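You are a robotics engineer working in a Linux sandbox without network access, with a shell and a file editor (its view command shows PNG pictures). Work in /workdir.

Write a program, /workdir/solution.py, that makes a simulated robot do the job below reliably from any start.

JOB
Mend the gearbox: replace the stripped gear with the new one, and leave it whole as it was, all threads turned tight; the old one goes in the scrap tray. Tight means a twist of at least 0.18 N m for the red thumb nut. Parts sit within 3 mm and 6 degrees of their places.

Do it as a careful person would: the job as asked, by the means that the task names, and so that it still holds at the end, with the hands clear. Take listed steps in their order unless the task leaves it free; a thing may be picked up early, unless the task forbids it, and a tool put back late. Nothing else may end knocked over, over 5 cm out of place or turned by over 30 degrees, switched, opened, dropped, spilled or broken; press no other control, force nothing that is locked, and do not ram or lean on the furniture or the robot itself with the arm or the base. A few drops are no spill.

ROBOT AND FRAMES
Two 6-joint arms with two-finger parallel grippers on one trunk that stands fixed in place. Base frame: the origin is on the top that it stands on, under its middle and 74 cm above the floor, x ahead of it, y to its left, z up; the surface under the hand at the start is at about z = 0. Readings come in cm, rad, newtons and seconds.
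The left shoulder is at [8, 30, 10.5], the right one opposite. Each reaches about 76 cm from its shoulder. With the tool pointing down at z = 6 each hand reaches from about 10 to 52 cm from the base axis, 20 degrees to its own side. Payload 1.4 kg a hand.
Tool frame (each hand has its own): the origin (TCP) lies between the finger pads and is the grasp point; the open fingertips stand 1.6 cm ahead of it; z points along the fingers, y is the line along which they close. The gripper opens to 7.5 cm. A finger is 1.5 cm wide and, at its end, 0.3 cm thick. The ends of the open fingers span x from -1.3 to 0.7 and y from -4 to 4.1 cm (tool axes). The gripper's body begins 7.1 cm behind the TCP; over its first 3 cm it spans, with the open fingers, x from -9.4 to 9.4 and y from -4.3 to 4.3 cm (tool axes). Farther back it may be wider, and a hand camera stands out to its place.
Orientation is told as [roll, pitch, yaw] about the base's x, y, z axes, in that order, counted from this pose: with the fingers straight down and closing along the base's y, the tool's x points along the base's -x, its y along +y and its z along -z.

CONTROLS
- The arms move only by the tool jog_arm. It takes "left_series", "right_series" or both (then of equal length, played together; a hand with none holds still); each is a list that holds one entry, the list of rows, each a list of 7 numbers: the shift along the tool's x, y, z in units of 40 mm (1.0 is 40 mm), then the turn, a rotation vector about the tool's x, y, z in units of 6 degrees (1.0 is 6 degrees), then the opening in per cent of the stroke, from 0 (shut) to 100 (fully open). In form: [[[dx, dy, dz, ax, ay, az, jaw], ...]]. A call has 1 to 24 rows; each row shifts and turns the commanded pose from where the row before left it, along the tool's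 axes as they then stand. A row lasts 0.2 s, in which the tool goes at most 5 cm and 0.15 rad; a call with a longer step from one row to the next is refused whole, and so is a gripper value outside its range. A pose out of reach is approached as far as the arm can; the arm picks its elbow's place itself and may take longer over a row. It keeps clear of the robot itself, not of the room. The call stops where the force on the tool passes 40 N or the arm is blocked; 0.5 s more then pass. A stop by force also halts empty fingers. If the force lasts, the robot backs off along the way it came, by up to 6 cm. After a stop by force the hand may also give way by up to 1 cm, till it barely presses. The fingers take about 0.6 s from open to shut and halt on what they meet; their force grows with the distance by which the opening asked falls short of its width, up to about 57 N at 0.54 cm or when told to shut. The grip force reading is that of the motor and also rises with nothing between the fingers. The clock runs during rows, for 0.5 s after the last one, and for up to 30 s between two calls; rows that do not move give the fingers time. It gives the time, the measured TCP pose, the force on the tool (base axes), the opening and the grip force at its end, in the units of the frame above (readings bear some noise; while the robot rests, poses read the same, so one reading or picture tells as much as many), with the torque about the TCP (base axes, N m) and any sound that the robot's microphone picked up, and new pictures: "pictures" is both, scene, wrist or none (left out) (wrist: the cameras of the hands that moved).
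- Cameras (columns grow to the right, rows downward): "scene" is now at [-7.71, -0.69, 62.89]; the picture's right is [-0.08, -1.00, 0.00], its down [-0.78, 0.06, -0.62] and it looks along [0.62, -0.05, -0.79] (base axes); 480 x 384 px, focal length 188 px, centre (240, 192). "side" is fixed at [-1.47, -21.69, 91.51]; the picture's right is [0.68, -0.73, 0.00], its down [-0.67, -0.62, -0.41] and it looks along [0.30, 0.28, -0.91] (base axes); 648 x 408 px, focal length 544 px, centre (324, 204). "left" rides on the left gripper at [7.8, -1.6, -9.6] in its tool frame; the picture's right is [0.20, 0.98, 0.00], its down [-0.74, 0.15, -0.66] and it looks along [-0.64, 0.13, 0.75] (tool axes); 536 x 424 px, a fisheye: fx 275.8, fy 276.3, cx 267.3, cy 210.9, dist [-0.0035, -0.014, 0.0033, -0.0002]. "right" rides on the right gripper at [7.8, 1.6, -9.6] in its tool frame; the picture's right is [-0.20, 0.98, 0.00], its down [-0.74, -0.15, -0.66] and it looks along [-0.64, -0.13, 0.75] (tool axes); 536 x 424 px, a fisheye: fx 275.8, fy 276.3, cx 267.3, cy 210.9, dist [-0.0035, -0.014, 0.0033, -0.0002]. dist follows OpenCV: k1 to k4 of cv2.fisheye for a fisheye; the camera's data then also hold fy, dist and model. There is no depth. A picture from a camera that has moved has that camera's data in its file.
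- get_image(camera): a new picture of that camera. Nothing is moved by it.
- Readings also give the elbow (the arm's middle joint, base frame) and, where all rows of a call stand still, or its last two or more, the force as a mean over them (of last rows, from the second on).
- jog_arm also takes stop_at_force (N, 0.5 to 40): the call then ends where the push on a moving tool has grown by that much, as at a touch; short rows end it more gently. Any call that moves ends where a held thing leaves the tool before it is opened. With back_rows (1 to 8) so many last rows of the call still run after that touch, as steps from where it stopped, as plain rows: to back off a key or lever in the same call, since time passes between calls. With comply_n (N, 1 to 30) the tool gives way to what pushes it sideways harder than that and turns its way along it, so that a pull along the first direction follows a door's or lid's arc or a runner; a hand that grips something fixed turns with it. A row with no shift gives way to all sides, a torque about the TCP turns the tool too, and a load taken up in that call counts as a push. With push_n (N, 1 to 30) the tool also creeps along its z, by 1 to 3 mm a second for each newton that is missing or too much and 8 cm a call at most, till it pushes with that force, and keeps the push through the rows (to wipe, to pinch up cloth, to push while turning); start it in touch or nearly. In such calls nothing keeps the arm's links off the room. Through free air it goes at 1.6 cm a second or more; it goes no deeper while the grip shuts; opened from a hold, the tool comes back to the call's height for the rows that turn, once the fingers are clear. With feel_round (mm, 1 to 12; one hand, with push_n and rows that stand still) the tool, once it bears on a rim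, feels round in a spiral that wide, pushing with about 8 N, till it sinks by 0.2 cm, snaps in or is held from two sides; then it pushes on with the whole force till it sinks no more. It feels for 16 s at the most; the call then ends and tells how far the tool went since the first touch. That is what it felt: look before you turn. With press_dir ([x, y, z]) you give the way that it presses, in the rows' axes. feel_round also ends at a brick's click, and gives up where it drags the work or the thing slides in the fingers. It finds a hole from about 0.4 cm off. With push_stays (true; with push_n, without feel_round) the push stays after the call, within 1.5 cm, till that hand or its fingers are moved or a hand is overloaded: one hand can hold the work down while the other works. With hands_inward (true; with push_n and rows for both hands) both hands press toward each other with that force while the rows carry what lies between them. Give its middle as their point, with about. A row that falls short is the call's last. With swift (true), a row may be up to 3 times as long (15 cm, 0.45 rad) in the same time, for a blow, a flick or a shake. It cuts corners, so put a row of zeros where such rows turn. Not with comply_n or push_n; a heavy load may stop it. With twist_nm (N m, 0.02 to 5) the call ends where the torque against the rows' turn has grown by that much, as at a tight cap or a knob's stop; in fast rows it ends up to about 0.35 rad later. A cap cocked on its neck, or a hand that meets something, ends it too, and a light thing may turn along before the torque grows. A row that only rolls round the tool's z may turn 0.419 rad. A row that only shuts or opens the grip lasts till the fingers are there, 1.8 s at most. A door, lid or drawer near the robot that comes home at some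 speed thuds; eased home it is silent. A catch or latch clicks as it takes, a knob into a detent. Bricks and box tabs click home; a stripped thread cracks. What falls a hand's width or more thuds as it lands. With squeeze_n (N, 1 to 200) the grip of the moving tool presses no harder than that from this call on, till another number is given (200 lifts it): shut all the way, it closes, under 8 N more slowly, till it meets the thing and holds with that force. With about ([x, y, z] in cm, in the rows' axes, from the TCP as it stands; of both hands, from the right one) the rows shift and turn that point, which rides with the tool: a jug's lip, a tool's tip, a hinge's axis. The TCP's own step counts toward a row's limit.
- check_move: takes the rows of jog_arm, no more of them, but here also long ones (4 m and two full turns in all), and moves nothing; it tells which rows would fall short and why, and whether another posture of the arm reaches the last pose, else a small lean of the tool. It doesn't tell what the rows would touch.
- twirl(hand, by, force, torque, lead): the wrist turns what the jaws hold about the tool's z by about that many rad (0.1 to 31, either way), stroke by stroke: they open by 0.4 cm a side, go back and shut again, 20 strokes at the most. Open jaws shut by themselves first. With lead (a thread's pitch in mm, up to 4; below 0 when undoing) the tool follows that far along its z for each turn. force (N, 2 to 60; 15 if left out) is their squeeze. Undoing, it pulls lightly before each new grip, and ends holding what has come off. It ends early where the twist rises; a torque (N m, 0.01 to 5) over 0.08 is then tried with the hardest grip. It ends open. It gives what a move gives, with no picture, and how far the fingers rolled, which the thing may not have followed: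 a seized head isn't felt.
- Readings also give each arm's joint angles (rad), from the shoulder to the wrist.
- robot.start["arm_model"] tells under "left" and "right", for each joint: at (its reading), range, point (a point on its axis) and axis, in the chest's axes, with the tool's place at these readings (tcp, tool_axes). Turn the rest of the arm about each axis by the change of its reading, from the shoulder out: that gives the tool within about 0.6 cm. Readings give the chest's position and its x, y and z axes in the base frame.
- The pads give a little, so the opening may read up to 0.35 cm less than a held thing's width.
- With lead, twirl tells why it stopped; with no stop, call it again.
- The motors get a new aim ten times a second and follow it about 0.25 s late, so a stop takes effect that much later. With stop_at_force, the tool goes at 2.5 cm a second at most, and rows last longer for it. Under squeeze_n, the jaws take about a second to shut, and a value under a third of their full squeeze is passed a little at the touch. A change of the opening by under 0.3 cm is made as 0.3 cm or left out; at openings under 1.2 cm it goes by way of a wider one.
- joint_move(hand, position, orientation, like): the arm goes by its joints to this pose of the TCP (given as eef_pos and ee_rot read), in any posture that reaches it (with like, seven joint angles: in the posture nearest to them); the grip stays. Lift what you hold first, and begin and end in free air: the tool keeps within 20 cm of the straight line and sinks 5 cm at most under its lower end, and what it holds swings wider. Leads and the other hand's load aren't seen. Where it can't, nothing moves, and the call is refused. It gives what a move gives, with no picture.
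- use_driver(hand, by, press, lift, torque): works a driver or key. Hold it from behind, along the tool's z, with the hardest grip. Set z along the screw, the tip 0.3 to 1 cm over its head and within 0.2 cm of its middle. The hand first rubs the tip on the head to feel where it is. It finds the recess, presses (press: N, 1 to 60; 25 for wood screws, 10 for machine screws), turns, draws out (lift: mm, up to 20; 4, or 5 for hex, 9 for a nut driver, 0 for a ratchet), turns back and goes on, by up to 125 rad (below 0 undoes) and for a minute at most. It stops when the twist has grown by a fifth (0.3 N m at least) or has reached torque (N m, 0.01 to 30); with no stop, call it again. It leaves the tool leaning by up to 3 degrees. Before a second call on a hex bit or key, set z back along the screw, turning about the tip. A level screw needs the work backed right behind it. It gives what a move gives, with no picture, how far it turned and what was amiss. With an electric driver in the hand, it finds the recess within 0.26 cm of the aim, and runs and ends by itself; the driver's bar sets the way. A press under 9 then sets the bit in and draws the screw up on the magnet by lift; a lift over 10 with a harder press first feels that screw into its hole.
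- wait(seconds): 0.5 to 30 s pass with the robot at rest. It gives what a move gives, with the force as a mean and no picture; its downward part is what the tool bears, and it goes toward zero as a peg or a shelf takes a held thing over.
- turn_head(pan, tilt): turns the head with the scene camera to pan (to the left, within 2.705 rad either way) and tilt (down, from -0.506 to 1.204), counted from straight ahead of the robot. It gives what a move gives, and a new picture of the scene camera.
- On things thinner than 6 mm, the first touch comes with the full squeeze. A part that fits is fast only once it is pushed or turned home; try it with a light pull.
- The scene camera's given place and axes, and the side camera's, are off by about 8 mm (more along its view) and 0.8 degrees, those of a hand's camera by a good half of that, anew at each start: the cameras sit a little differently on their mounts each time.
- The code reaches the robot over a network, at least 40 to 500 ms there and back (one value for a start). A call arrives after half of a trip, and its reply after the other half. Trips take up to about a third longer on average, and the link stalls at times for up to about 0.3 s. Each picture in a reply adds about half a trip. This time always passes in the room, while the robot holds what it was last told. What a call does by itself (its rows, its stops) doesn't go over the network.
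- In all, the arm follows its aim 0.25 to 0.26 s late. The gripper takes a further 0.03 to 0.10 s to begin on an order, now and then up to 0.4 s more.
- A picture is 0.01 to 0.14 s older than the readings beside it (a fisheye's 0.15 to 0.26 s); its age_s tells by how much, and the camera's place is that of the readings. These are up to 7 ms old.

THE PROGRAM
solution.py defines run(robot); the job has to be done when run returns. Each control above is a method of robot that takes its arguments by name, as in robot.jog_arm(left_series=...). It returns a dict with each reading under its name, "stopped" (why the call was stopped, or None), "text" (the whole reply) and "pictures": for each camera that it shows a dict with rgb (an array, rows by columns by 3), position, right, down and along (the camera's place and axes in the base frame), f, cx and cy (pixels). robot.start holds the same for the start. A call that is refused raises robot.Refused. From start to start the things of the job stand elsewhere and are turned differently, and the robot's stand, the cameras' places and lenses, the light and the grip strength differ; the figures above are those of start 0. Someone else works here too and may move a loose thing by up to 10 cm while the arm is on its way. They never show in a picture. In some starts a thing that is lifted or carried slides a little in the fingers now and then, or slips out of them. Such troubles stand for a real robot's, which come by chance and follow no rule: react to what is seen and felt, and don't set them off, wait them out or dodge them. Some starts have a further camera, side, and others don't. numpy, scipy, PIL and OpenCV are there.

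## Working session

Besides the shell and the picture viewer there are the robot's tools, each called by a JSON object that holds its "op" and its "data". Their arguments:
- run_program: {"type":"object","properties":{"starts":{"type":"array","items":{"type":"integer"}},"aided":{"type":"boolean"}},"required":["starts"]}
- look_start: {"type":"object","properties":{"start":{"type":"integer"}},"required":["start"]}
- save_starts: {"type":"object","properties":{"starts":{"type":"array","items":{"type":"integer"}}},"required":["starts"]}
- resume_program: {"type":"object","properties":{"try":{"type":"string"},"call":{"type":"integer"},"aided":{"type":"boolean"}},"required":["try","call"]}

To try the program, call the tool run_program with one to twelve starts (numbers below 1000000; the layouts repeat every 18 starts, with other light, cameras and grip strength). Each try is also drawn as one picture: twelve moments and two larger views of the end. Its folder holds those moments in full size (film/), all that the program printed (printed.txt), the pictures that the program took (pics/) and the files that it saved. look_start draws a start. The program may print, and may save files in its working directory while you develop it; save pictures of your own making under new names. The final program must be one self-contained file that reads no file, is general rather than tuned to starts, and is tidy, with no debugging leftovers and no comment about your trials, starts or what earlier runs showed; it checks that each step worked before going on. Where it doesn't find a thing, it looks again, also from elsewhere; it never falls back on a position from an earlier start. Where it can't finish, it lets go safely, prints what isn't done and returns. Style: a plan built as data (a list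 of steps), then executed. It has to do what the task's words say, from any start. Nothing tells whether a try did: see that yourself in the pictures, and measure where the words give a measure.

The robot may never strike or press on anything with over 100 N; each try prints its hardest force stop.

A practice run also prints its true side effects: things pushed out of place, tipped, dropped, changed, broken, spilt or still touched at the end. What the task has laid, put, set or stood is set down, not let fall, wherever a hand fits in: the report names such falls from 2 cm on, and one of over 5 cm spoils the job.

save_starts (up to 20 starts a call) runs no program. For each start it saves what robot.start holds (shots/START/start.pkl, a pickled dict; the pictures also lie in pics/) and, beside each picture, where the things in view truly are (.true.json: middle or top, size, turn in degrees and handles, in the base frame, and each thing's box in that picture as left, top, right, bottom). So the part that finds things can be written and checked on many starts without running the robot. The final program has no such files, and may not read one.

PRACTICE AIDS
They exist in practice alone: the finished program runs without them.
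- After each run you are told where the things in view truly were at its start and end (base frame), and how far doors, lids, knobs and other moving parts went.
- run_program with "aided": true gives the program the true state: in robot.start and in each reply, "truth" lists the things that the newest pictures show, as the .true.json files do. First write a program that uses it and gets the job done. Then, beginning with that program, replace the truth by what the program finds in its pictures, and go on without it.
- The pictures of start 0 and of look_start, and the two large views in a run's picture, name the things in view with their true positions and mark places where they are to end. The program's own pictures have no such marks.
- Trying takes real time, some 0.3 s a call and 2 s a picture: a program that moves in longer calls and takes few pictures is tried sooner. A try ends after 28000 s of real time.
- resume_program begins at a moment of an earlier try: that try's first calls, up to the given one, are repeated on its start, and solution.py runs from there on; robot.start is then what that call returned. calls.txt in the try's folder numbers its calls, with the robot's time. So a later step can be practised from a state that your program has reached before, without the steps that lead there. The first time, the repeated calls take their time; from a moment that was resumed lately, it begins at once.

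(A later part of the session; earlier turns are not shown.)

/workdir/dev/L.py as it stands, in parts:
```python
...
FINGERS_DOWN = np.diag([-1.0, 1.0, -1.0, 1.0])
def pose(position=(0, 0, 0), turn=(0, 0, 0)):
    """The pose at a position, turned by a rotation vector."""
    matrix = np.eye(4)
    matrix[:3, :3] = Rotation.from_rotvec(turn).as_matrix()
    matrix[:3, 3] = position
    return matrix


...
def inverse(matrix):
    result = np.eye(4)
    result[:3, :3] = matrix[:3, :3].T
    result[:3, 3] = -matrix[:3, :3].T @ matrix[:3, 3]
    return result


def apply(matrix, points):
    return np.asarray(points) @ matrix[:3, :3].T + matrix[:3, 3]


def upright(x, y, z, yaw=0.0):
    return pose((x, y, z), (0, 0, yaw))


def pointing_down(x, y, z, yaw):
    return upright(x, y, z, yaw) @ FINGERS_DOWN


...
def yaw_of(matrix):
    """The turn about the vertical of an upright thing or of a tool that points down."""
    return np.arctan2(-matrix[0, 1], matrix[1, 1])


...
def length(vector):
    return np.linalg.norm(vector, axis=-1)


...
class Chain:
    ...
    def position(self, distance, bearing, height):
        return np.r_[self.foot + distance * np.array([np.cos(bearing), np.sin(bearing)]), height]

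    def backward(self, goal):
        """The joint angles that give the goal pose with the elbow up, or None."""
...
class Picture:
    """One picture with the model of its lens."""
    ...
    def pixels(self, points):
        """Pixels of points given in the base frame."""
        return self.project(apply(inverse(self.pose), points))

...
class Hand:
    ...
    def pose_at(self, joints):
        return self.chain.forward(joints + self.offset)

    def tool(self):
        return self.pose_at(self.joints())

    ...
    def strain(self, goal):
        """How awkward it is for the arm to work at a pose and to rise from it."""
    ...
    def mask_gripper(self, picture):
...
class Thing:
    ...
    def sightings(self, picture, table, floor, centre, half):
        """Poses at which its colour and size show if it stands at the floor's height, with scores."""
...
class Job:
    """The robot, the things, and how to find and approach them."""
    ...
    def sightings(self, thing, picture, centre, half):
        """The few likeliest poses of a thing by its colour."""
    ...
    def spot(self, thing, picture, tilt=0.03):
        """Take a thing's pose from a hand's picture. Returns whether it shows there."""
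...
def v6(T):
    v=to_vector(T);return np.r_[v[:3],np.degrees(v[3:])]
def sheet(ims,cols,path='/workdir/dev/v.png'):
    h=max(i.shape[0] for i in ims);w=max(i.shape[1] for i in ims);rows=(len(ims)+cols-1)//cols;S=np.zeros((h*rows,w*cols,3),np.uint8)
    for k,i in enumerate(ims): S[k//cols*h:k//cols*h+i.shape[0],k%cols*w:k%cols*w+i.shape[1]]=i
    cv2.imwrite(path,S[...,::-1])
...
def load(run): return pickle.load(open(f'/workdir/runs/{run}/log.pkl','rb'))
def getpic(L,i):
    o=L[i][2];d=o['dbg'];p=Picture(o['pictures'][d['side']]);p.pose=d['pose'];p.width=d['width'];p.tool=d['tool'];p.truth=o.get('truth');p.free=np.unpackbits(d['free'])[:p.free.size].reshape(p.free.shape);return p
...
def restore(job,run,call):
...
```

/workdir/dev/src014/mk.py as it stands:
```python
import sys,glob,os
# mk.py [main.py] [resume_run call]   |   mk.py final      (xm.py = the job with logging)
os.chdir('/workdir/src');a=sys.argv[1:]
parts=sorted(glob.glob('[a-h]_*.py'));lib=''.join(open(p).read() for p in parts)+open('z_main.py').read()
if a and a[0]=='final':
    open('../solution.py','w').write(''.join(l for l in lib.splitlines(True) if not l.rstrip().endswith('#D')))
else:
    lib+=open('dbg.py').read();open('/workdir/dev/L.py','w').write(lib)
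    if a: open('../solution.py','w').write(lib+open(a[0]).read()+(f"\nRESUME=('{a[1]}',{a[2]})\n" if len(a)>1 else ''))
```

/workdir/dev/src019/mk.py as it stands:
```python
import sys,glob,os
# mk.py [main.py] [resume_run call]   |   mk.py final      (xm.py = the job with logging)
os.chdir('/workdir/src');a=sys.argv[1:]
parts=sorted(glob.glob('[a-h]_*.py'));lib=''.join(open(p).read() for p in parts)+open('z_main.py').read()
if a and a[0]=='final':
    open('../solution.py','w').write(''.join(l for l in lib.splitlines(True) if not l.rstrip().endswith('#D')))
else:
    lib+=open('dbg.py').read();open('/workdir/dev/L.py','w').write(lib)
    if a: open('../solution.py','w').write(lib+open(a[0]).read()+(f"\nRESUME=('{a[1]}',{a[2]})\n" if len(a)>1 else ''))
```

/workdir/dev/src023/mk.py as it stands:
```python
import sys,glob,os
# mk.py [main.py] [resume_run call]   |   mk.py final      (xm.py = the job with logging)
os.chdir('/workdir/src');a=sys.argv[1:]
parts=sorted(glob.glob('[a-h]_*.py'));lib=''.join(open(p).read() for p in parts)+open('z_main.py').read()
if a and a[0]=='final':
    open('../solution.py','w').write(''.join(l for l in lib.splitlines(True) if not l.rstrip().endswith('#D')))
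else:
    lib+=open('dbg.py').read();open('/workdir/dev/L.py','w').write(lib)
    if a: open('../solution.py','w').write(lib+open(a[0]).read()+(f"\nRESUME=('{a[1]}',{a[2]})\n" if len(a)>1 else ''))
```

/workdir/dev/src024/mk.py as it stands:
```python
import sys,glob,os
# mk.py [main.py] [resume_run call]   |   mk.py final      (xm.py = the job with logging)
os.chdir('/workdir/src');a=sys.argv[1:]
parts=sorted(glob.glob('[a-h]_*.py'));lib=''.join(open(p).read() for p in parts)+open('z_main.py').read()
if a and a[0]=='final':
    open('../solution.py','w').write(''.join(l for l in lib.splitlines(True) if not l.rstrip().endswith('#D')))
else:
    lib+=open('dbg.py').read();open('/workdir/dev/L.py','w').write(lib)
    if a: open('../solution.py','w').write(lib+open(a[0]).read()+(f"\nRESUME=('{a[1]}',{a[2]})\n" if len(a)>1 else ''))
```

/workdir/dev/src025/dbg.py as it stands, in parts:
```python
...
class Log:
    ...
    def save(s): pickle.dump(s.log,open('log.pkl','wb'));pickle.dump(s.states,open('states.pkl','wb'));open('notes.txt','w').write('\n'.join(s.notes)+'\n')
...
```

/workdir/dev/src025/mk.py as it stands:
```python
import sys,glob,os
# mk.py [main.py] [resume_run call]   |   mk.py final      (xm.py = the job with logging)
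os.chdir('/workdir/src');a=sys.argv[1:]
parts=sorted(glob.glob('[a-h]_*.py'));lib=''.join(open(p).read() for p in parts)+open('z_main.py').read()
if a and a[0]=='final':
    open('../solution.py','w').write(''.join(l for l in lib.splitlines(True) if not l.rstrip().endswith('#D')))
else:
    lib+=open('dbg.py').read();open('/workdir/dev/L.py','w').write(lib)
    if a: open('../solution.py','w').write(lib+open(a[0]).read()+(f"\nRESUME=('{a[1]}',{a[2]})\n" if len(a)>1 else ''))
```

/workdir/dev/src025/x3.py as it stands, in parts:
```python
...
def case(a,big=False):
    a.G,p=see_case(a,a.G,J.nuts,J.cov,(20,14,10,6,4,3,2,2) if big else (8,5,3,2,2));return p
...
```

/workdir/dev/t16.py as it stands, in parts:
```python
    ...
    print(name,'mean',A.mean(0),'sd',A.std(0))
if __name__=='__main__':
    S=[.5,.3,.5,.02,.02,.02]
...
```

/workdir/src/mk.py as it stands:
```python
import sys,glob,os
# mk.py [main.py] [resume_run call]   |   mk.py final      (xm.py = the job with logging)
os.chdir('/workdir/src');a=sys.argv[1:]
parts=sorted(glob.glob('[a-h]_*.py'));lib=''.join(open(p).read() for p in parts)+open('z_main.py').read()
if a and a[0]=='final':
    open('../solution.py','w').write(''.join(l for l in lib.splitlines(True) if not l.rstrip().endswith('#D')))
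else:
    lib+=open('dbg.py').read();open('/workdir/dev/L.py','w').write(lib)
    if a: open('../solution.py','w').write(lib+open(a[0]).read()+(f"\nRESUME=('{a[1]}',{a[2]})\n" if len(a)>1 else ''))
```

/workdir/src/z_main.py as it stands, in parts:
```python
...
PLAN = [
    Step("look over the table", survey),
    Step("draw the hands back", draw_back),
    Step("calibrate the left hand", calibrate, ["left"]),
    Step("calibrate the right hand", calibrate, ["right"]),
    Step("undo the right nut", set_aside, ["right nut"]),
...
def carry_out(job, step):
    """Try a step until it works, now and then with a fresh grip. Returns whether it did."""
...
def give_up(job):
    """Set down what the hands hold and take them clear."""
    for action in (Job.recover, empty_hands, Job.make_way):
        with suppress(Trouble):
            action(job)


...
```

View /workdir/runs/025_start48/film.png

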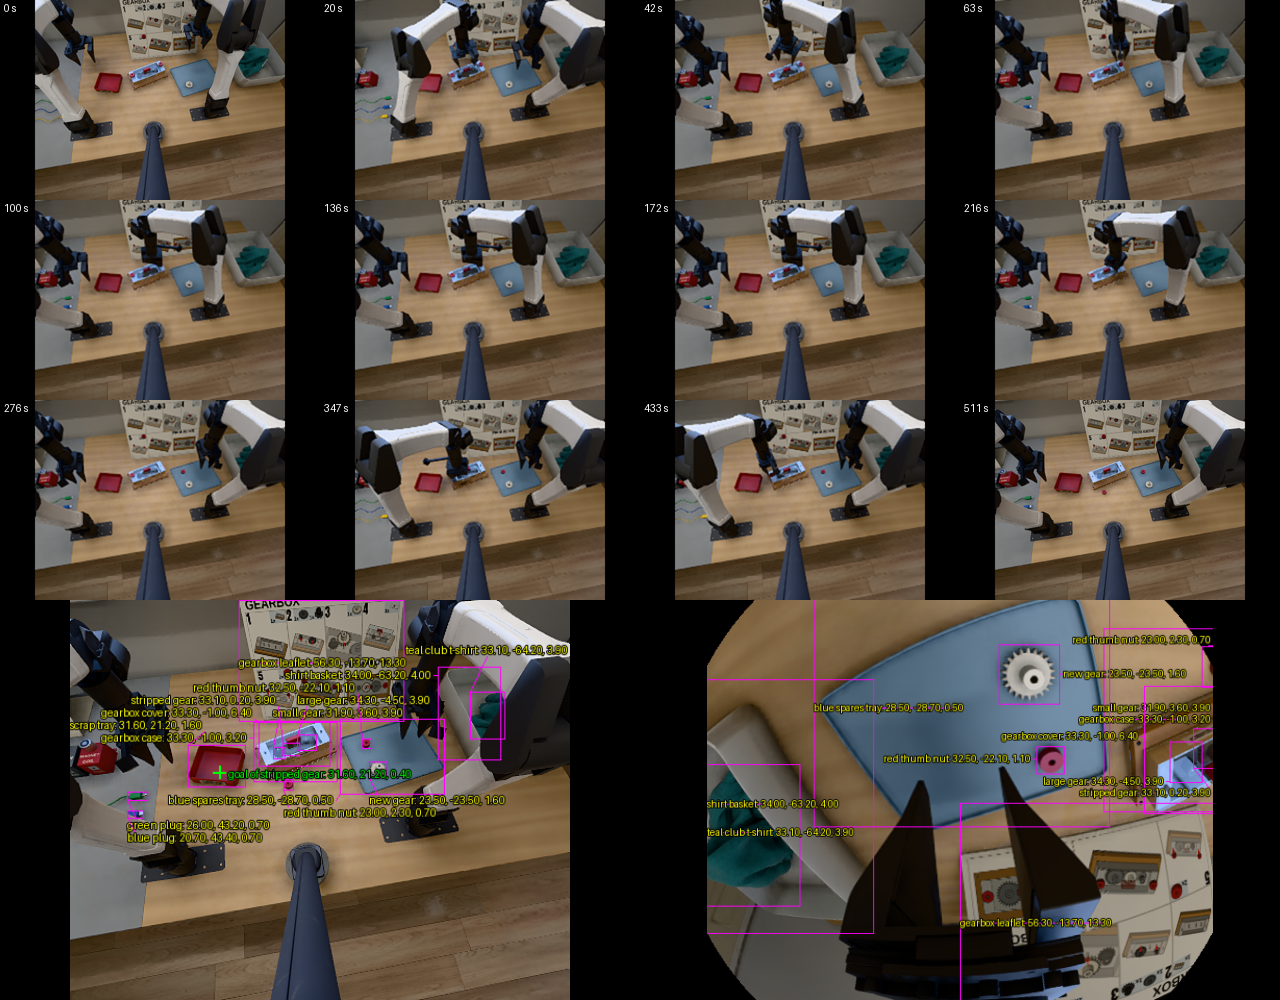

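```bash
cd /workdir && cat runs/025_start48/pics/268_left.json; ls runs/025_start48/film; python3 -c "
import cv2
im=cv2.imread('runs/025_start48/pics/268_left.png');cv2.imwrite('dev/v.png',cv2.resize(im,None,fx=2,fy=2,interpolation=cv2.INTER_CUBIC))"
```

```text
{"position": [16.09, 22.08, 20.66], "right": [0.975, 0.2184, 0.0396], "down": [0.1306, -0.7088, 0.6932], "along": [0.1794, -0.6707, -0.7197], "f": 275.8, "cx": 267.3, "cy": 210.9, "fy": 276.3, "dist": [-0.0035, -0.014, 0.0033, -0.0002], "model": "fisheye", "age_s": 0.183}00_0s.png
01_20s.png
02_42s.png
03_63s.png
04_100s.png
05_136s.png
06_172s.png
07_216s.png
08_276s.png
09_347s.png
10_433s.png
11_511s.png
```

View /workdir/dev/v.png

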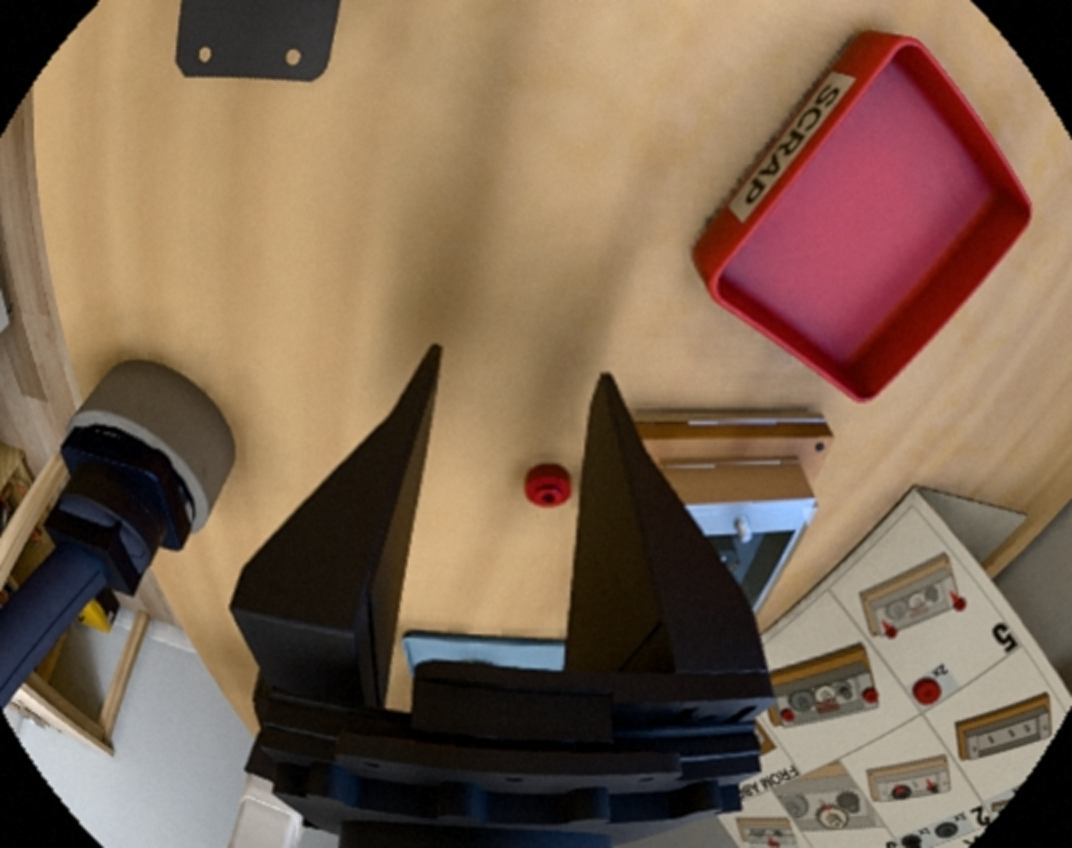

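```bash
cd /workdir && cp dev/final025.py dev/fallback.py
python3 src/mk.py && cd dev && cat > t26.py <<'E'
from L import *
import glob
for d in sorted(glob.glob('/workdir/runs/020_start*')):
    L=load(d.split('/')[-1]);last={}
    for i,(n,k,o) in enumerate(L):
        if 'dbg' in o:
            for t in o.get('truth') or []:
                if ('nut' in t['name'] or t['name'] in('new gear','stripped gear')) and t.get('tilt',0)>8:
                    key=(t['name'],tuple(np.round(t['centre'],0)),round(t['tilt']/5))
                    if key not in last: last[key]=[]; print(d[-10:],i,{a:b for a,b in t.items() if a!='box'})
                    last[key].append(i)
    print(d[-10:],{k[1:]:v[:6] for k,v in last.items()})
m=L[0][2]['arm_model']['left'];print(np.round(m['range'],2),np.round(m['axis'],2),np.round(m['point'],1),m['tcp'],m['at'])
E
python3 t26.py | cut -c1-420; cat ../src/xd.py; cat ../src/xr.py ../src/xm.py
```

```text
020_start1 388 {'name': 'new gear', 'centre': [36.7, -9.9, 1.7], 'size': [4.8, 4.7, 2.4], 'yaw': -127.0, 'tilt': 180, 'foot_top_z': [0.5, 2.9]}
020_start1 {((np.float64(37.0), np.float64(-10.0), np.float64(2.0)), 36): [388, 392, 395, 400, 403, 412]}
020_start4 274 {'name': 'red thumb nut', 'centre': [46.5, 13.4, 0.7], 'size': [2.6, 2.6, 1.4], 'yaw': -11.0, 'tilt': 180, 'foot_top_z': [0.0, 1.4]}
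020_start4 291 {'name': 'red thumb nut', 'centre': [40.0, 16.6, 3.2], 'size': [2.6, 2.6, 1.4], 'yaw': -33.0, 'tilt': 180, 'foot_top_z': [2.5, 3.9]}
020_start4 301 {'name': 'red thumb nut', 'centre': [40.1, 16.5, 0.7], 'size': [2.6, 2.6, 1.4], 'yaw': -33.0, 'tilt': 180, 'foot_top_z': [0.0, 1.4]}
020_start4 725 {'name': 'red thumb nut', 'centre': [30.9, 2.6, 10.2], 'size': [2.6, 2.6, 1.4], 'yaw': -13.0, 'tilt': 179, 'foot_top_z': [9.5, 10.9]}
020_start4 734 {'name': 'red thumb nut', 'centre': [30.8, 2.4, 8.1], 'size': [2.6, 2.6, 1.4], 'yaw': 124.0, 'tilt': 179, 'foot_top_z': [7.4, 8.8]}
020_start4 742 {'name': 'red thumb nut', 'centre': [40.0, 16.2, 3.8], 'size': [2.6, 2.6, 1.4], 'yaw': -33.0, 'tilt': 179, 'foot_top_z': [3.1, 4.5]}
020_start4 763 {'name': 'red thumb nut', 'centre': [30.8, 2.3, 10.3], 'size': [2.6, 2.6, 1.4], 'yaw': 2.0, 'tilt': 180, 'foot_top_z': [9.6, 11.0]}
020_start4 901 {'name': 'red thumb nut', 'centre': [39.8, 16.4, 3.4], 'size': [2.6, 2.6, 1.4], 'yaw': -33.0, 'tilt': 180, 'foot_top_z': [2.7, 4.1]}
020_start4 {((np.float64(46.0), np.float64(13.0), np.float64(1.0)), 36): [274, 278, 281], ((np.float64(40.0), np.float64(17.0), np.float64(3.0)), 36): [291], ((np.float64(40.0), np.float64(16.0), np.float64(1.0)), 36): [301, 304, 321, 324, 332, 341], ((np.float64(31.0), np.float64(3.0), np.float64(10.0)), 36): [725], ((np.float64(31.0), np.float64(2.0), np.float64(8.0)), 36): [734, 769, 773, 791, 812, 848], ((np.floa
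020_start6 435 {'name': 'red thumb nut', 'centre': [23.9, -15.7, 0.7], 'size': [2.6, 2.6, 1.4], 'yaw': 157.0, 'tilt': 180, 'foot_top_z': [0.0, 1.4]}
020_start6 453 {'name': 'red thumb nut', 'centre': [11.9, -12.9, 10.1], 'size': [2.6, 2.6, 1.4], 'yaw': -160.0, 'tilt': 180, 'foot_top_z': [9.4, 10.8]}
020_start6 462 {'name': 'red thumb nut', 'centre': [12.0, -13.1, 8.1], 'size': [2.6, 2.6, 1.4], 'yaw': -87.0, 'tilt': 179, 'foot_top_z': [7.4, 8.8]}
020_start6 482 {'name': 'red thumb nut', 'centre': [31.9, -29.7, 3.1], 'size': [2.6, 2.6, 1.4], 'yaw': 62.0, 'tilt': 180, 'foot_top_z': [2.4, 3.8]}
020_start6 491 {'name': 'red thumb nut', 'centre': [31.7, -29.7, 1.1], 'size': [2.6, 2.6, 1.4], 'yaw': 62.0, 'tilt': 180, 'foot_top_z': [0.4, 1.8]}
020_start6 {((np.float64(24.0), np.float64(-16.0), np.float64(1.0)), 36): [435, 439, 442], ((np.float64(12.0), np.float64(-13.0), np.float64(10.0)), 36): [453, 506, 525, 541, 588, 603], ((np.float64(12.0), np.float64(-13.0), np.float64(8.0)), 36): [462, 473, 513, 516, 532, 550], ((np.float64(32.0), np.float64(-30.0), np.float64(3.0)), 36): [482, 564, 650], ((np.float64(32.0), np.float64(-30.0), np.float64(1.0)), 36):
020_start9 377 {'name': 'new gear', 'centre': [26.3, -22.2, 2.0], 'size': [4.8, 4.7, 2.4], 'yaw': -60.0, 'tilt': 11, 'foot_top_z': [0.2, 3.8]}
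020_start9 {((np.float64(26.0), np.float64(-22.0), np.float64(2.0)), 2): [377, 381, 384]}
[[-2.58  3.02]
 [-1.54  2.06]
 [ 0.    0.  ]
 [ 0.03  3.05]
 [-1.54  1.54]
 [ 0.03  3.11]
 [-2.06  2.06]] [[ 0.    0.   -1.  ]
 [ 0.01  1.    0.  ]
 [ 0.    0.    0.  ]
 [ 0.01  1.    0.  ]
 [ 0.01  1.    0.  ]
 [ 1.   -0.01 -0.02]
 [ 0.02  0.01  1.  ]] [[ 6.  30.  -4.1]
 [ 8.  30.   0. ]
 [ 8.  30.   0. ]
 [19.3 29.9 23.9]
 [44.5 29.6 24.7]
 [48.3 29.6 17.2]
 [44.3 29.6 13.7]] [39.59, 29.53, 0.74] [0.00908, 0.44209, 0.0, 1.3371, 1.3837, 1.56329, 0.01047]
# harness: let carried parts fall once per step, at a random point of the carry
import random
travel0=Hand.travel;DONE=set();RNG=random.Random()
def travel(self,goal):
    step=[n for n in LOG.notes if '==' in n][-1].split('==')[1]
    if self.load is not None and step not in DONE:
        route=self.route(goal)
        if len(route)>6:
            DONE.add(step)
            if RNG.random()<P_DROP:
                k=RNG.randrange(1,len(route)-2);self.follow(route[:k]);name=self.load.name;at=(self.tool()@self.load.held)[:3,3]
                self.grip(self.load.kind.width+.6);self.grip(0);self.link.call('wait',seconds=1.0)
                T=[t for t in LOG.log[-1][2].get('truth') or [] if TNAME[name] in t['name'] and 'centre' in t]
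                note('DROP',name,at,[(t['centre'],t['tilt']) for t in T]);self.start_afresh();raise Trouble('dropped by the harness')
    return travel0(self,goal)
Hand.travel=travel;P_DROP=.75
run0=run
def run(robot):
    r=Log(robot);RNG.seed(int(r.start['pictures']['scene']['rgb'].sum()))
    try: run0(r)
    finally: r.save()
# resume from the stashed state at the start of a step (call index as in notes '=='); independent of code changes
def resume(robot,last=None):
    r=Log(robot);r.log=list(r.old);r.old=[]
    job=Job(r);job.link.readings=[o for _,_,o in r.log if 'left_eef_pos' in o][-1];words=restore(job,*RESUME)
    try:
        for step in PLAN[[s.words for s in PLAN].index(words):]:
            t=carry_out(job,step)
            if t: print('Stopped',t);give_up(job);break
            if last and last in step.words: break
    finally: r.save()
def run(robot): resume(robot)
run0=run
def run(robot):
    r=Log(robot)
    try: run0(r)
    finally: r.save()
```

```bash
cd /workdir/dev && cat > t27.py <<'E'
from L import *
ims=[]
for run,idx,name in (('020_start4',[278,304,324,734],'nut'),('020_start6',[439,442,453,462],'nut'),('020_start1',[388,392,395,400],'new gear')):
    L=load(run)
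    for i in idx:
        p=getpic(L,i);t=[t for t in p.truth if name in t['name'] and t.get('tilt',0)>170][0]
        l,tp,r,b=t['box'];c=np.array([(l+r)/2,(tp+b)/2]);h=max(r-l,b-tp)*.7
        M=np.array([[150/h,0,150-c[0]*150/h],[0,150/h,150-c[1]*150/h]])
        ims.append(cv2.warpAffine(p.rgb,M,(300,300),flags=cv2.INTER_CUBIC))
sheet(ims,4)
E
python3 t27.py
```

```text
Traceback (most recent call last):
  File "/workdir/dev/t27.py", line 7, in <module>
    l,tp,r,b=t['box'];c=np.array([(l+r)/2,(tp+b)/2]);h=max(r-l,b-tp)*.7
             ~^^^^^^^
KeyError: 'box'
```

View /workdir/dev/v.png

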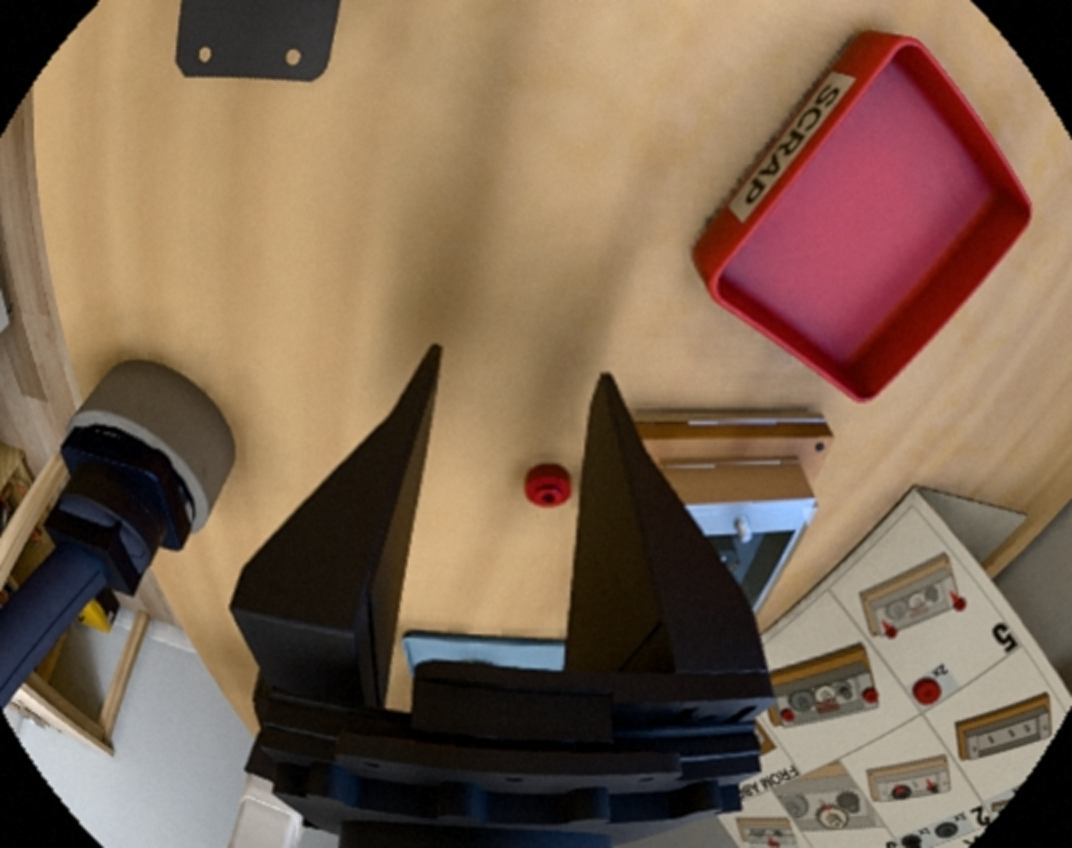

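```bash
cd /workdir/dev && cat > t27.py <<'E'
from L import *
ims=[]
for run,idx,name in (('020_start4',[278,304,324,734],'nut'),('020_start6',[439,442,453,462],'nut'),('020_start1',[388,392,395,400],'new gear')):
    L=load(run)
    for i in idx:
        p=getpic(L,i);t=[t for t in p.truth if name in t['name'] and t.get('tilt',0)>170][0]
        c=p.pixels(np.array([t['centre']]))[0];h=276*t['size'][0]/length(p.pose[:3,3]-t['centre'])*1.1
        M=np.array([[150/h,0,150-c[0]*150/h],[0,150/h,150-c[1]*150/h]])
        ims.append(cv2.warpAffine(p.rgb,M,(300,300),flags=cv2.INTER_CUBIC))
sheet(ims,4)
E
python3 t27.py
```

```text
(no output)
```

View /workdir/dev/v.png

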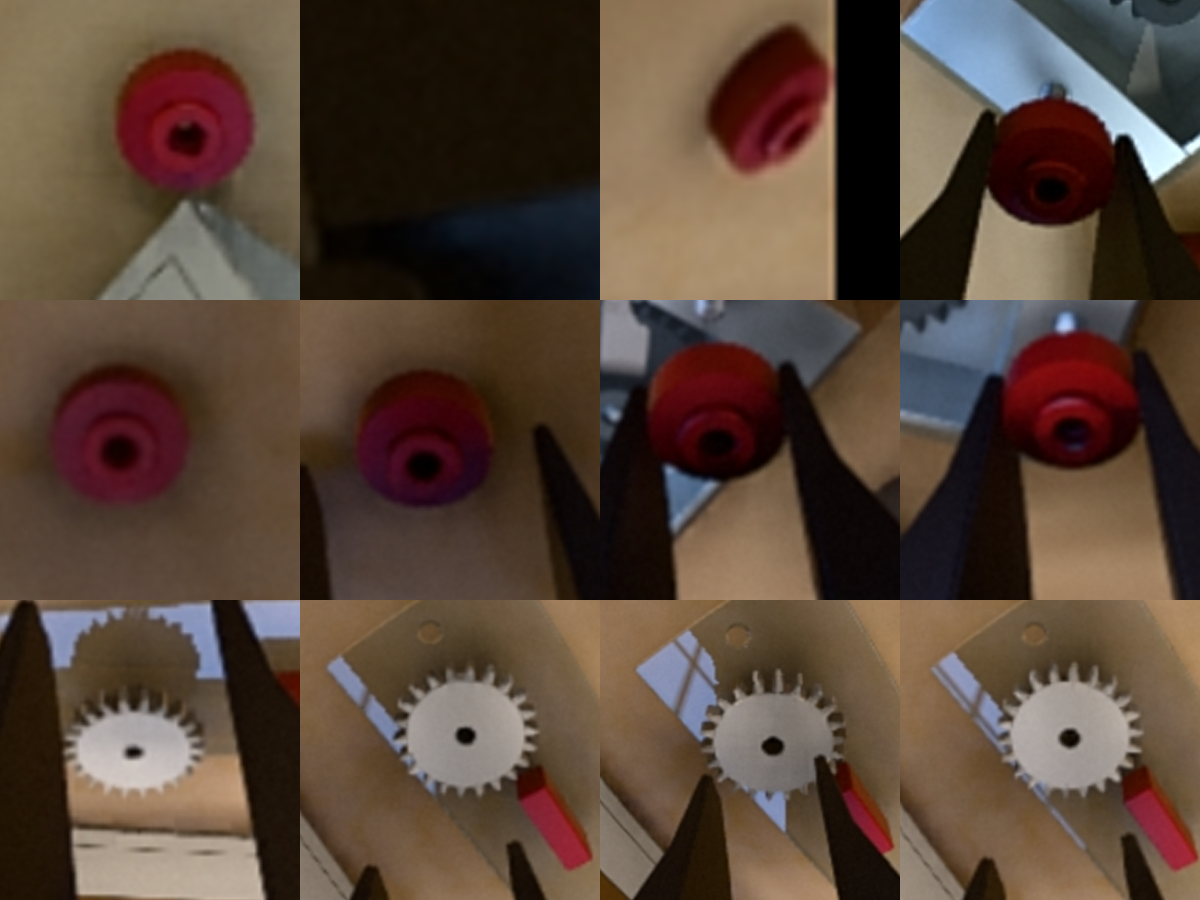

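```bash
cd /workdir/dev && cat > t28.py <<'E'
from L import *
import json
class R:
    start=load('023_start27')[0][2]
    class Refused(Exception):pass
job=Job(R);h=job.hands['left']
print('rows: distance; columns: hand leans toward (0=outward of the foot) each 30 deg; best of both turns')
for d in (18,24,30,36,42):
    row=[]
    for b in np.radians(np.arange(0,360,30)):
        P=upright(*h.chain.position(d,-.6,.8),-.6+b)@pose(turn=(0,.65,0))
        row.append('/'.join(f'{min(99,h.strain(P@pointing_down(0,0,1,t))):2.0f}' for t in (0,np.pi)))
    print(d,' '.join(row))
d=json.load(open('../runs/025_start48/pics/268_left.json'));d['rgb']=cv2.imread('../runs/025_start48/pics/268_left.png')[...,::-1].copy()
p=Picture(d);p.width=4.0;h.mask_gripper(p)
job.case.pose=upright(33.3,-1,0,np.radians(-74));nut=job.nuts[1];nut.fitted=False;job.nuts[0].fitted=False;job.nuts[0].pose=upright(32.5,-22.1,.4)
nut.pose=upright(*(p.pose@inverse(h.mount))[:2,3],0)
print([(round(s,2),q[:3,3].round(1)) for s,q in job.sightings(nut,p,p.pose[:2,3]+8*p.pose[:2,2],22)])
print(job.spot(nut,p),v6(nut.pose).round(1))
E
python3 t28.py; cat t24.py
```

```text
rows: distance; columns: hand leans toward (0=outward of the foot) each 30 deg; best of both turns
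18  0/99  0/99  0/99  0/99  1/ 0  3/ 0 99/ 0  2/ 0  0/ 1  0/99  0/99  0/99
24  4/99  1/99  0/99  0/ 4  1/ 0 99/ 0 99/ 0 99/ 0  0/ 1  0/ 5  0/99  1/99
30 26/99 17/99  0/99  1/ 3  1/ 0 99/ 0 99/ 0 99/ 0  0/ 1  0/ 4  0/99 17/99
36 47/99 37/99  9/99  1/ 2  2/ 0 99/ 0 99/ 0 99/ 0  1/ 1  0/ 3  8/99 37/99
42 69/99 58/99 28/99  1/ 2  3/ 0 99/ 0 99/ 0 99/ 0  2/ 1  0/ 3 27/99 58/99
[(np.float32(0.95), array([22.7, -0.7,  0.2])), (np.float32(0.17), array([29.3, 24.5,  0.2])), (np.float32(0.14), array([29.3, 12.9,  0.2])), (np.float32(0.12), array([26.3, 14.9,  0.2])), (np.float32(0.12), array([34.1, 24.1,  0.2]))]
fit left nut 0 0.00 [18.29 13.91 0.00 0.00 0.00 0.00]  c0/0.00
fit left nut 0 0.00 [18.29 13.91 0.00 0.00 0.00 0.00]  c0/0.00
fit left nut 77 0.77 [22.71 -0.69 0.27 -2.31 -1.74 0.04]  c77/0.77
fit left nut 76 0.77 [22.80 -0.92 0.09 -4.20 -3.82 -0.00]  c76/0.77
fit left nut 22 0.20 [29.80 24.84 -0.27 -0.90 -0.78 0.02]  c22/0.20
fit left nut 35 0.32 [30.41 24.82 -0.82 -2.42 -23.44 0.31]  c33/0.30
fit left nut 24 0.23 [28.06 13.53 0.53 0.29 -0.46 -0.00]  c24/0.23
fit left nut 27 0.23 [27.89 13.25 0.69 -16.23 5.56 -0.30]  c27/0.23
fit left nut 27 0.27 [25.62 15.31 1.20 0.62 -0.21 0.00]  c25/0.23
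fit left nut 52 0.50 [25.29 15.17 0.48 2.52 47.33 0.25]  c50/0.48
fit left nut 21 0.28 [35.10 24.94 -0.10 -0.11 0.25 -0.01]  c18/0.25
fit left nut 25 0.33 [34.93 25.45 0.02 15.77 -12.40 0.52]  c27/0.28
True [22.7 -0.6  0.3  0.   0.   0. ]
# offline test of Job.spot: t24.py NAME stale|near [every]
from L import *
import L,sys,time,functools
from multiprocessing import Pool
FITS=[]
L.note=lambda *a:FITS.append(a[2:7]) if a[0]=='fit' else None
np.set_printoptions(precision=1,suppress=True)
name,mode=sys.argv[1:3];every=int(sys.argv[3]) if len(sys.argv)>3 else 1
SET=[x for x in pickle.load(open('set.pkl','rb')) if x['what']=='fit' and name in x['name']][::every]
class R: start=pickle.load(open('/workdir/shots/0/start.pkl','rb'))
def one(k):
    x=SET[k];job=Job(R);restore(job,x['run'],x['state']);p=getpic([(0,0,x['o'])],0);th=job.named(x['name']);rng=np.random.default_rng(k)
    T=[t for t in p.truth if TNAME[th.name] in t['name'] and 'centre' in t];C=[t for t in p.truth if 'gearbox case' in t['name'] and 'centre' in t]
    m=re.search(r'\[([^\]]*)\] e',x['line'][6:]);g=np.array(m.group(1).split(),float)
    if not T: return None
    t=min(T,key=lambda t:length(g[:2]-t['centre'][:2]))
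    if t['tilt']>90 or length(np.subtract(t['centre'][:2],p.tool[:2,3]))>9 or (th.kind is NUT and t['centre'][2]>6 and 'fit the' not in x['step']): return None
    if C and apart(job.case.pose,upright(*C[0]['centre']))>2: return None
    for q in job.parts: q.held=None
    th.fitted=False
    # offset of the hand's frame, from the gearbox
    off=job.case.pose[:2,3]-C[0]['centre'][:2] if C else np.zeros(2)
    z=t['centre'][2]-th.kind.top/2;yaw=np.radians(t['yaw'])
    if mode=='stale': th.pose=upright(*(off+t['centre'][:2]+rng.normal(0,1.5,2)),0,yaw+rng.normal(0,.15))
    else: th.pose=upright(*(off+t['centre'][:2]+rng.normal(0,.3,2)),z+rng.normal(0,.2),yaw+rng.normal(0,.02))
    FITS.clear();t0=time.process_time();ok=job.spot(th,p);dt=time.process_time()-t0
    e=apply(th.pose,[0,0,th.kind.top/2])-t['centre']-np.r_[off,0]
    return x['run'],x['i'],ok,e,np.degrees(tilt_of(th.pose)),t['tilt'],t['centre'][2],dt,max(FITS,key=lambda f:f[0]*f[1]**2)[:2],[(f[1],int(f[4][1:].split('/')[0]),float(f[4].split('/')[1]),length(apply(from_vector(np.r_[f[2][:3],np.radians(f[2][3:])]),[0,0,th.kind.top/2])-t['centre']-np.r_[off,0])) for f in FITS if f[1]>=th.kind.possible]
with Pool(2) as P: res=[r for r in P.map(one,range(len(SET))) if r]
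bad=[r for r in res if not r[2] or length(r[3][:2])>2.7 or abs(r[3][2])>.8 or abs(r[4]-r[5])>7.5]
print(name,mode,len(res),'missed',sum(not r[2] for r in res),'wrong',sum(r[2] for r in bad),'cpu',np.percentile([r[7] for r in res],[50,100]),'z err',np.percentile([r[3][2] for r in res if r[2]],[2,16,50,84,98]).round(2))
for r in bad[:14]: print('  ',r[0],r[1],r[2],r[3],'tilt %.0f/%.0f z %.1f'%r[4:7],'%d/%.2f'%r[8])
for lab,sel in (('low',lambda r:r[5]<7 and r[6]<3),('high',lambda r:r[5]<7 and r[6]>3),('tilted',lambda r:r[5]>=7)):
    v=np.array([r[8] for r in res if sel(r) and not any(r is b for b in bad)]).reshape(-1,2)
    if len(v): print(lab,len(v),'count',np.percentile(v[:,0],[0,10,50]),'share',np.percentile(v[:,1]*100,[0,10,25,50]))
A=np.array([f for r in res for f in r[9]]);g=A[A[:,3]<1.5];print('core of true',np.percentile(g[:,1],[0,2,10]),np.percentile(g[:,2]*100,[0,2,10]),'false',[tuple(np.round(x,2).tolist()) for x in A[A[:,3]>2.8]][:25])
```

```bash
cd /workdir && cat > src/xe.py <<'E'
def run(robot):
    r=Log(robot);job=Job(r)
    try:
        for step in PLAN[:6]:
            if not carry_out(job,step): break
        give_up(job)
    finally: r.save()
E
python3 src/mk.py xe.py
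```

```text
(no output)
```

{"op": "run_program", "data": {"starts": [48], "aided": true}}

```text
start 48: the program ran to its end; ended at 504 s after 228 calls; force stops 0; side effects: none; picture: runs/026_start48/film.png
truly, at the start (base frame, cm): gearbox case middle [33.3, -1.0, 3.2], turned -74.0 degrees; small gear middle [32.0, 3.6, 3.9], turned -74.0 degrees; large gear middle [34.4, -4.6, 3.9], turned -74.0 degrees; new gear middle [23.5, -23.5, 1.6], turned -72.0 degrees; gearbox cover middle [33.3, -1.0, 6.4], turned -74.0 degrees; red thumb nut middle [31.0, 7.0, 6.4], turned -74.0 degrees; red thumb nut middle [35.7, -9.1, 6.4], turned -74.0 degrees; stripped gear middle [33.1, 0.2, 3.9], turned -65.0 degrees; scrap tray top [31.6, 21.2, 0.4], turned -105.0 degrees; scrap tray middle [31.6, 21.2, 1.6], turned -105.0 degrees; blue spares tray middle [28.5, -28.7, 0.5], turned -80.0 degrees; green plug middle [26.0, 43.2, 0.7], turned 180.0 degrees; gearbox leaflet middle [56.3, -13.7, 13.3], turned -91.0 degrees; blue plug middle [20.7, 43.4, 0.7], turned -180.0 degrees; shirt basket middle [34.0, -63.2, 4.0], turned 180.0 degrees; teal club t-shirt middle [33.1, -64.2, 3.9], its own corners (two of the hem, then the upper outer ends) [[41.2, -64.7, 0.6], [33.6, -66.5, 0.5], [31.5, -54.4, 0.5], [39.2, -71.5, 0.7]], the middle of its top edge [23.9, -58.9, 0.6], 17% lying open
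truly, at the end (base frame, cm): gearbox case middle [33.2, -1.0, 3.2], turned -75.0 degrees; small gear middle [31.9, 3.7, 3.9], turned -75.0 degrees; large gear middle [34.2, -4.5, 3.9], turned -75.0 degrees; new gear middle [23.5, -23.5, 1.6], turned -72.0 degrees; gearbox cover middle [33.2, -1.0, 6.4], turned -75.0 degrees; red thumb nut middle [18.3, 17.7, 0.7], turned 167.0 degrees; red thumb nut middle [32.4, -21.9, 1.1], turned -177.0 degrees; stripped gear middle [33.0, 0.2, 3.9], turned -66.0 degrees; scrap tray top [31.6, 21.2, 0.4], turned -105.0 degrees; blue spares tray middle [28.5, -28.7, 0.5], turned -80.0 degrees; scrap tray middle [31.6, 21.2, 1.6], turned -105.0 degrees; green plug middle [26.0, 43.2, 0.7], turned 180.0 degrees; blue plug middle [20.7, 43.4, 0.7], turned -180.0 degrees; gearbox leaflet middle [56.3, -13.7, 13.3], turned -91.0 degrees; teal club t-shirt middle [33.1, -64.2, 3.9], its own corners (two of the hem, then the upper outer ends) [[41.2, -64.7, 0.6], [33.6, -66.5, 0.5], [31.5, -54.4, 0.5], [39.2, -71.5, 0.7]], the middle of its top edge [23.9, -58.9, 0.6], 17% lying open; shirt basket middle [34.0, -63.2, 4.0], turned 180.0 degrees
```

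```bash
cd /workdir/dev && cat > t29.py <<'E'
from L import *
import json
L=load('026_start48')
class R:
    start=L[0][2]
    class Refused(Exception):pass
def setup():
    job=Job(R);st=pickle.load(open('../runs/026_start48/states.pkl','rb'));restore(job,'026_start48',max(st));h=job.hands['left']
    o=[o for n,k,o in L if 'dbg' in o and o['dbg']['side']=='left'][-1];i=[id(x[2]) for x in L].index(id(o));rd=L[i-1][2]
    T=pose(rd['left_eef_pos'],Rotation.from_euler('xyz',rd['left_ee_rot']).as_rotvec())@FINGERS_DOWN
    M=inverse(T)@Picture(o['pictures']['left']).pose
    d=json.load(open('../runs/025_start48/pics/268_left.json'));d['rgb']=cv2.imread('../runs/025_start48/pics/268_left.png')[...,::-1].copy()
    p=Picture(d);T=pose(h.chain.shift)@p.pose@inverse(M);tool=h.pose_at(h.chain.backward(T));p.pose=tool@h.mount;p.width=4.0;h.mask_gripper(p)
    nut=job.nuts[1];nut.fitted=False;nut.pose=upright(*tool[:2,3],0,yaw_of(tool));return job,nut,p
if __name__=='__main__':
    job,nut,p=setup();print(job.case.pose[:3,3],job.tray.pose[:3,3])
    print(job.spot(nut,p),v6(nut.pose).round(1),apply(nut.pose,[0,0,2.1]))
E
python3 t29.py | awk '!/^fit/ || $5>0.45'
```

```text
[34.60587389 -0.9314504  -0.09958162] [33.2 21.2  0.2]
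fit left nut 77 0.80 [24.73 2.09 -0.96 -0.37 -1.16 -87.60]  c76/0.80
fit left nut 76 0.80 [24.77 1.98 -1.04 -0.85 -2.50 -87.19]  c77/0.80
fit left nut 77 0.80 [24.77 1.97 -1.05 -0.79 -2.68 -87.24]  c76/0.80
fit left nut 76 0.80 [24.77 1.97 -1.05 -0.89 -2.73 -86.88]  c76/0.80
fit left nut 83 0.84 [25.47 0.84 -1.33 5.49 -58.99 -92.64]  c83/0.84
fit left nut 77 0.80 [24.77 1.97 -1.05 -1.15 -2.26 -84.81]  c77/0.80
fit left nut 78 0.80 [24.77 1.97 -1.05 -0.84 -2.62 -87.35]  c77/0.80
fit left nut 77 0.80 [24.77 1.98 -1.05 -1.08 -2.17 -84.53]  c77/0.80
fit left nut 66 0.54 [25.31 25.92 6.72 -30.14 58.33 -79.23]  c68/0.58
fit left nut 72 0.66 [25.09 25.78 7.04 -34.16 57.84 -84.10]  c72/0.66
True [ 25.1  25.8   7.  -34.2  57.8 -84.1] [26.84667137 25.26392259  8.07424256]
```

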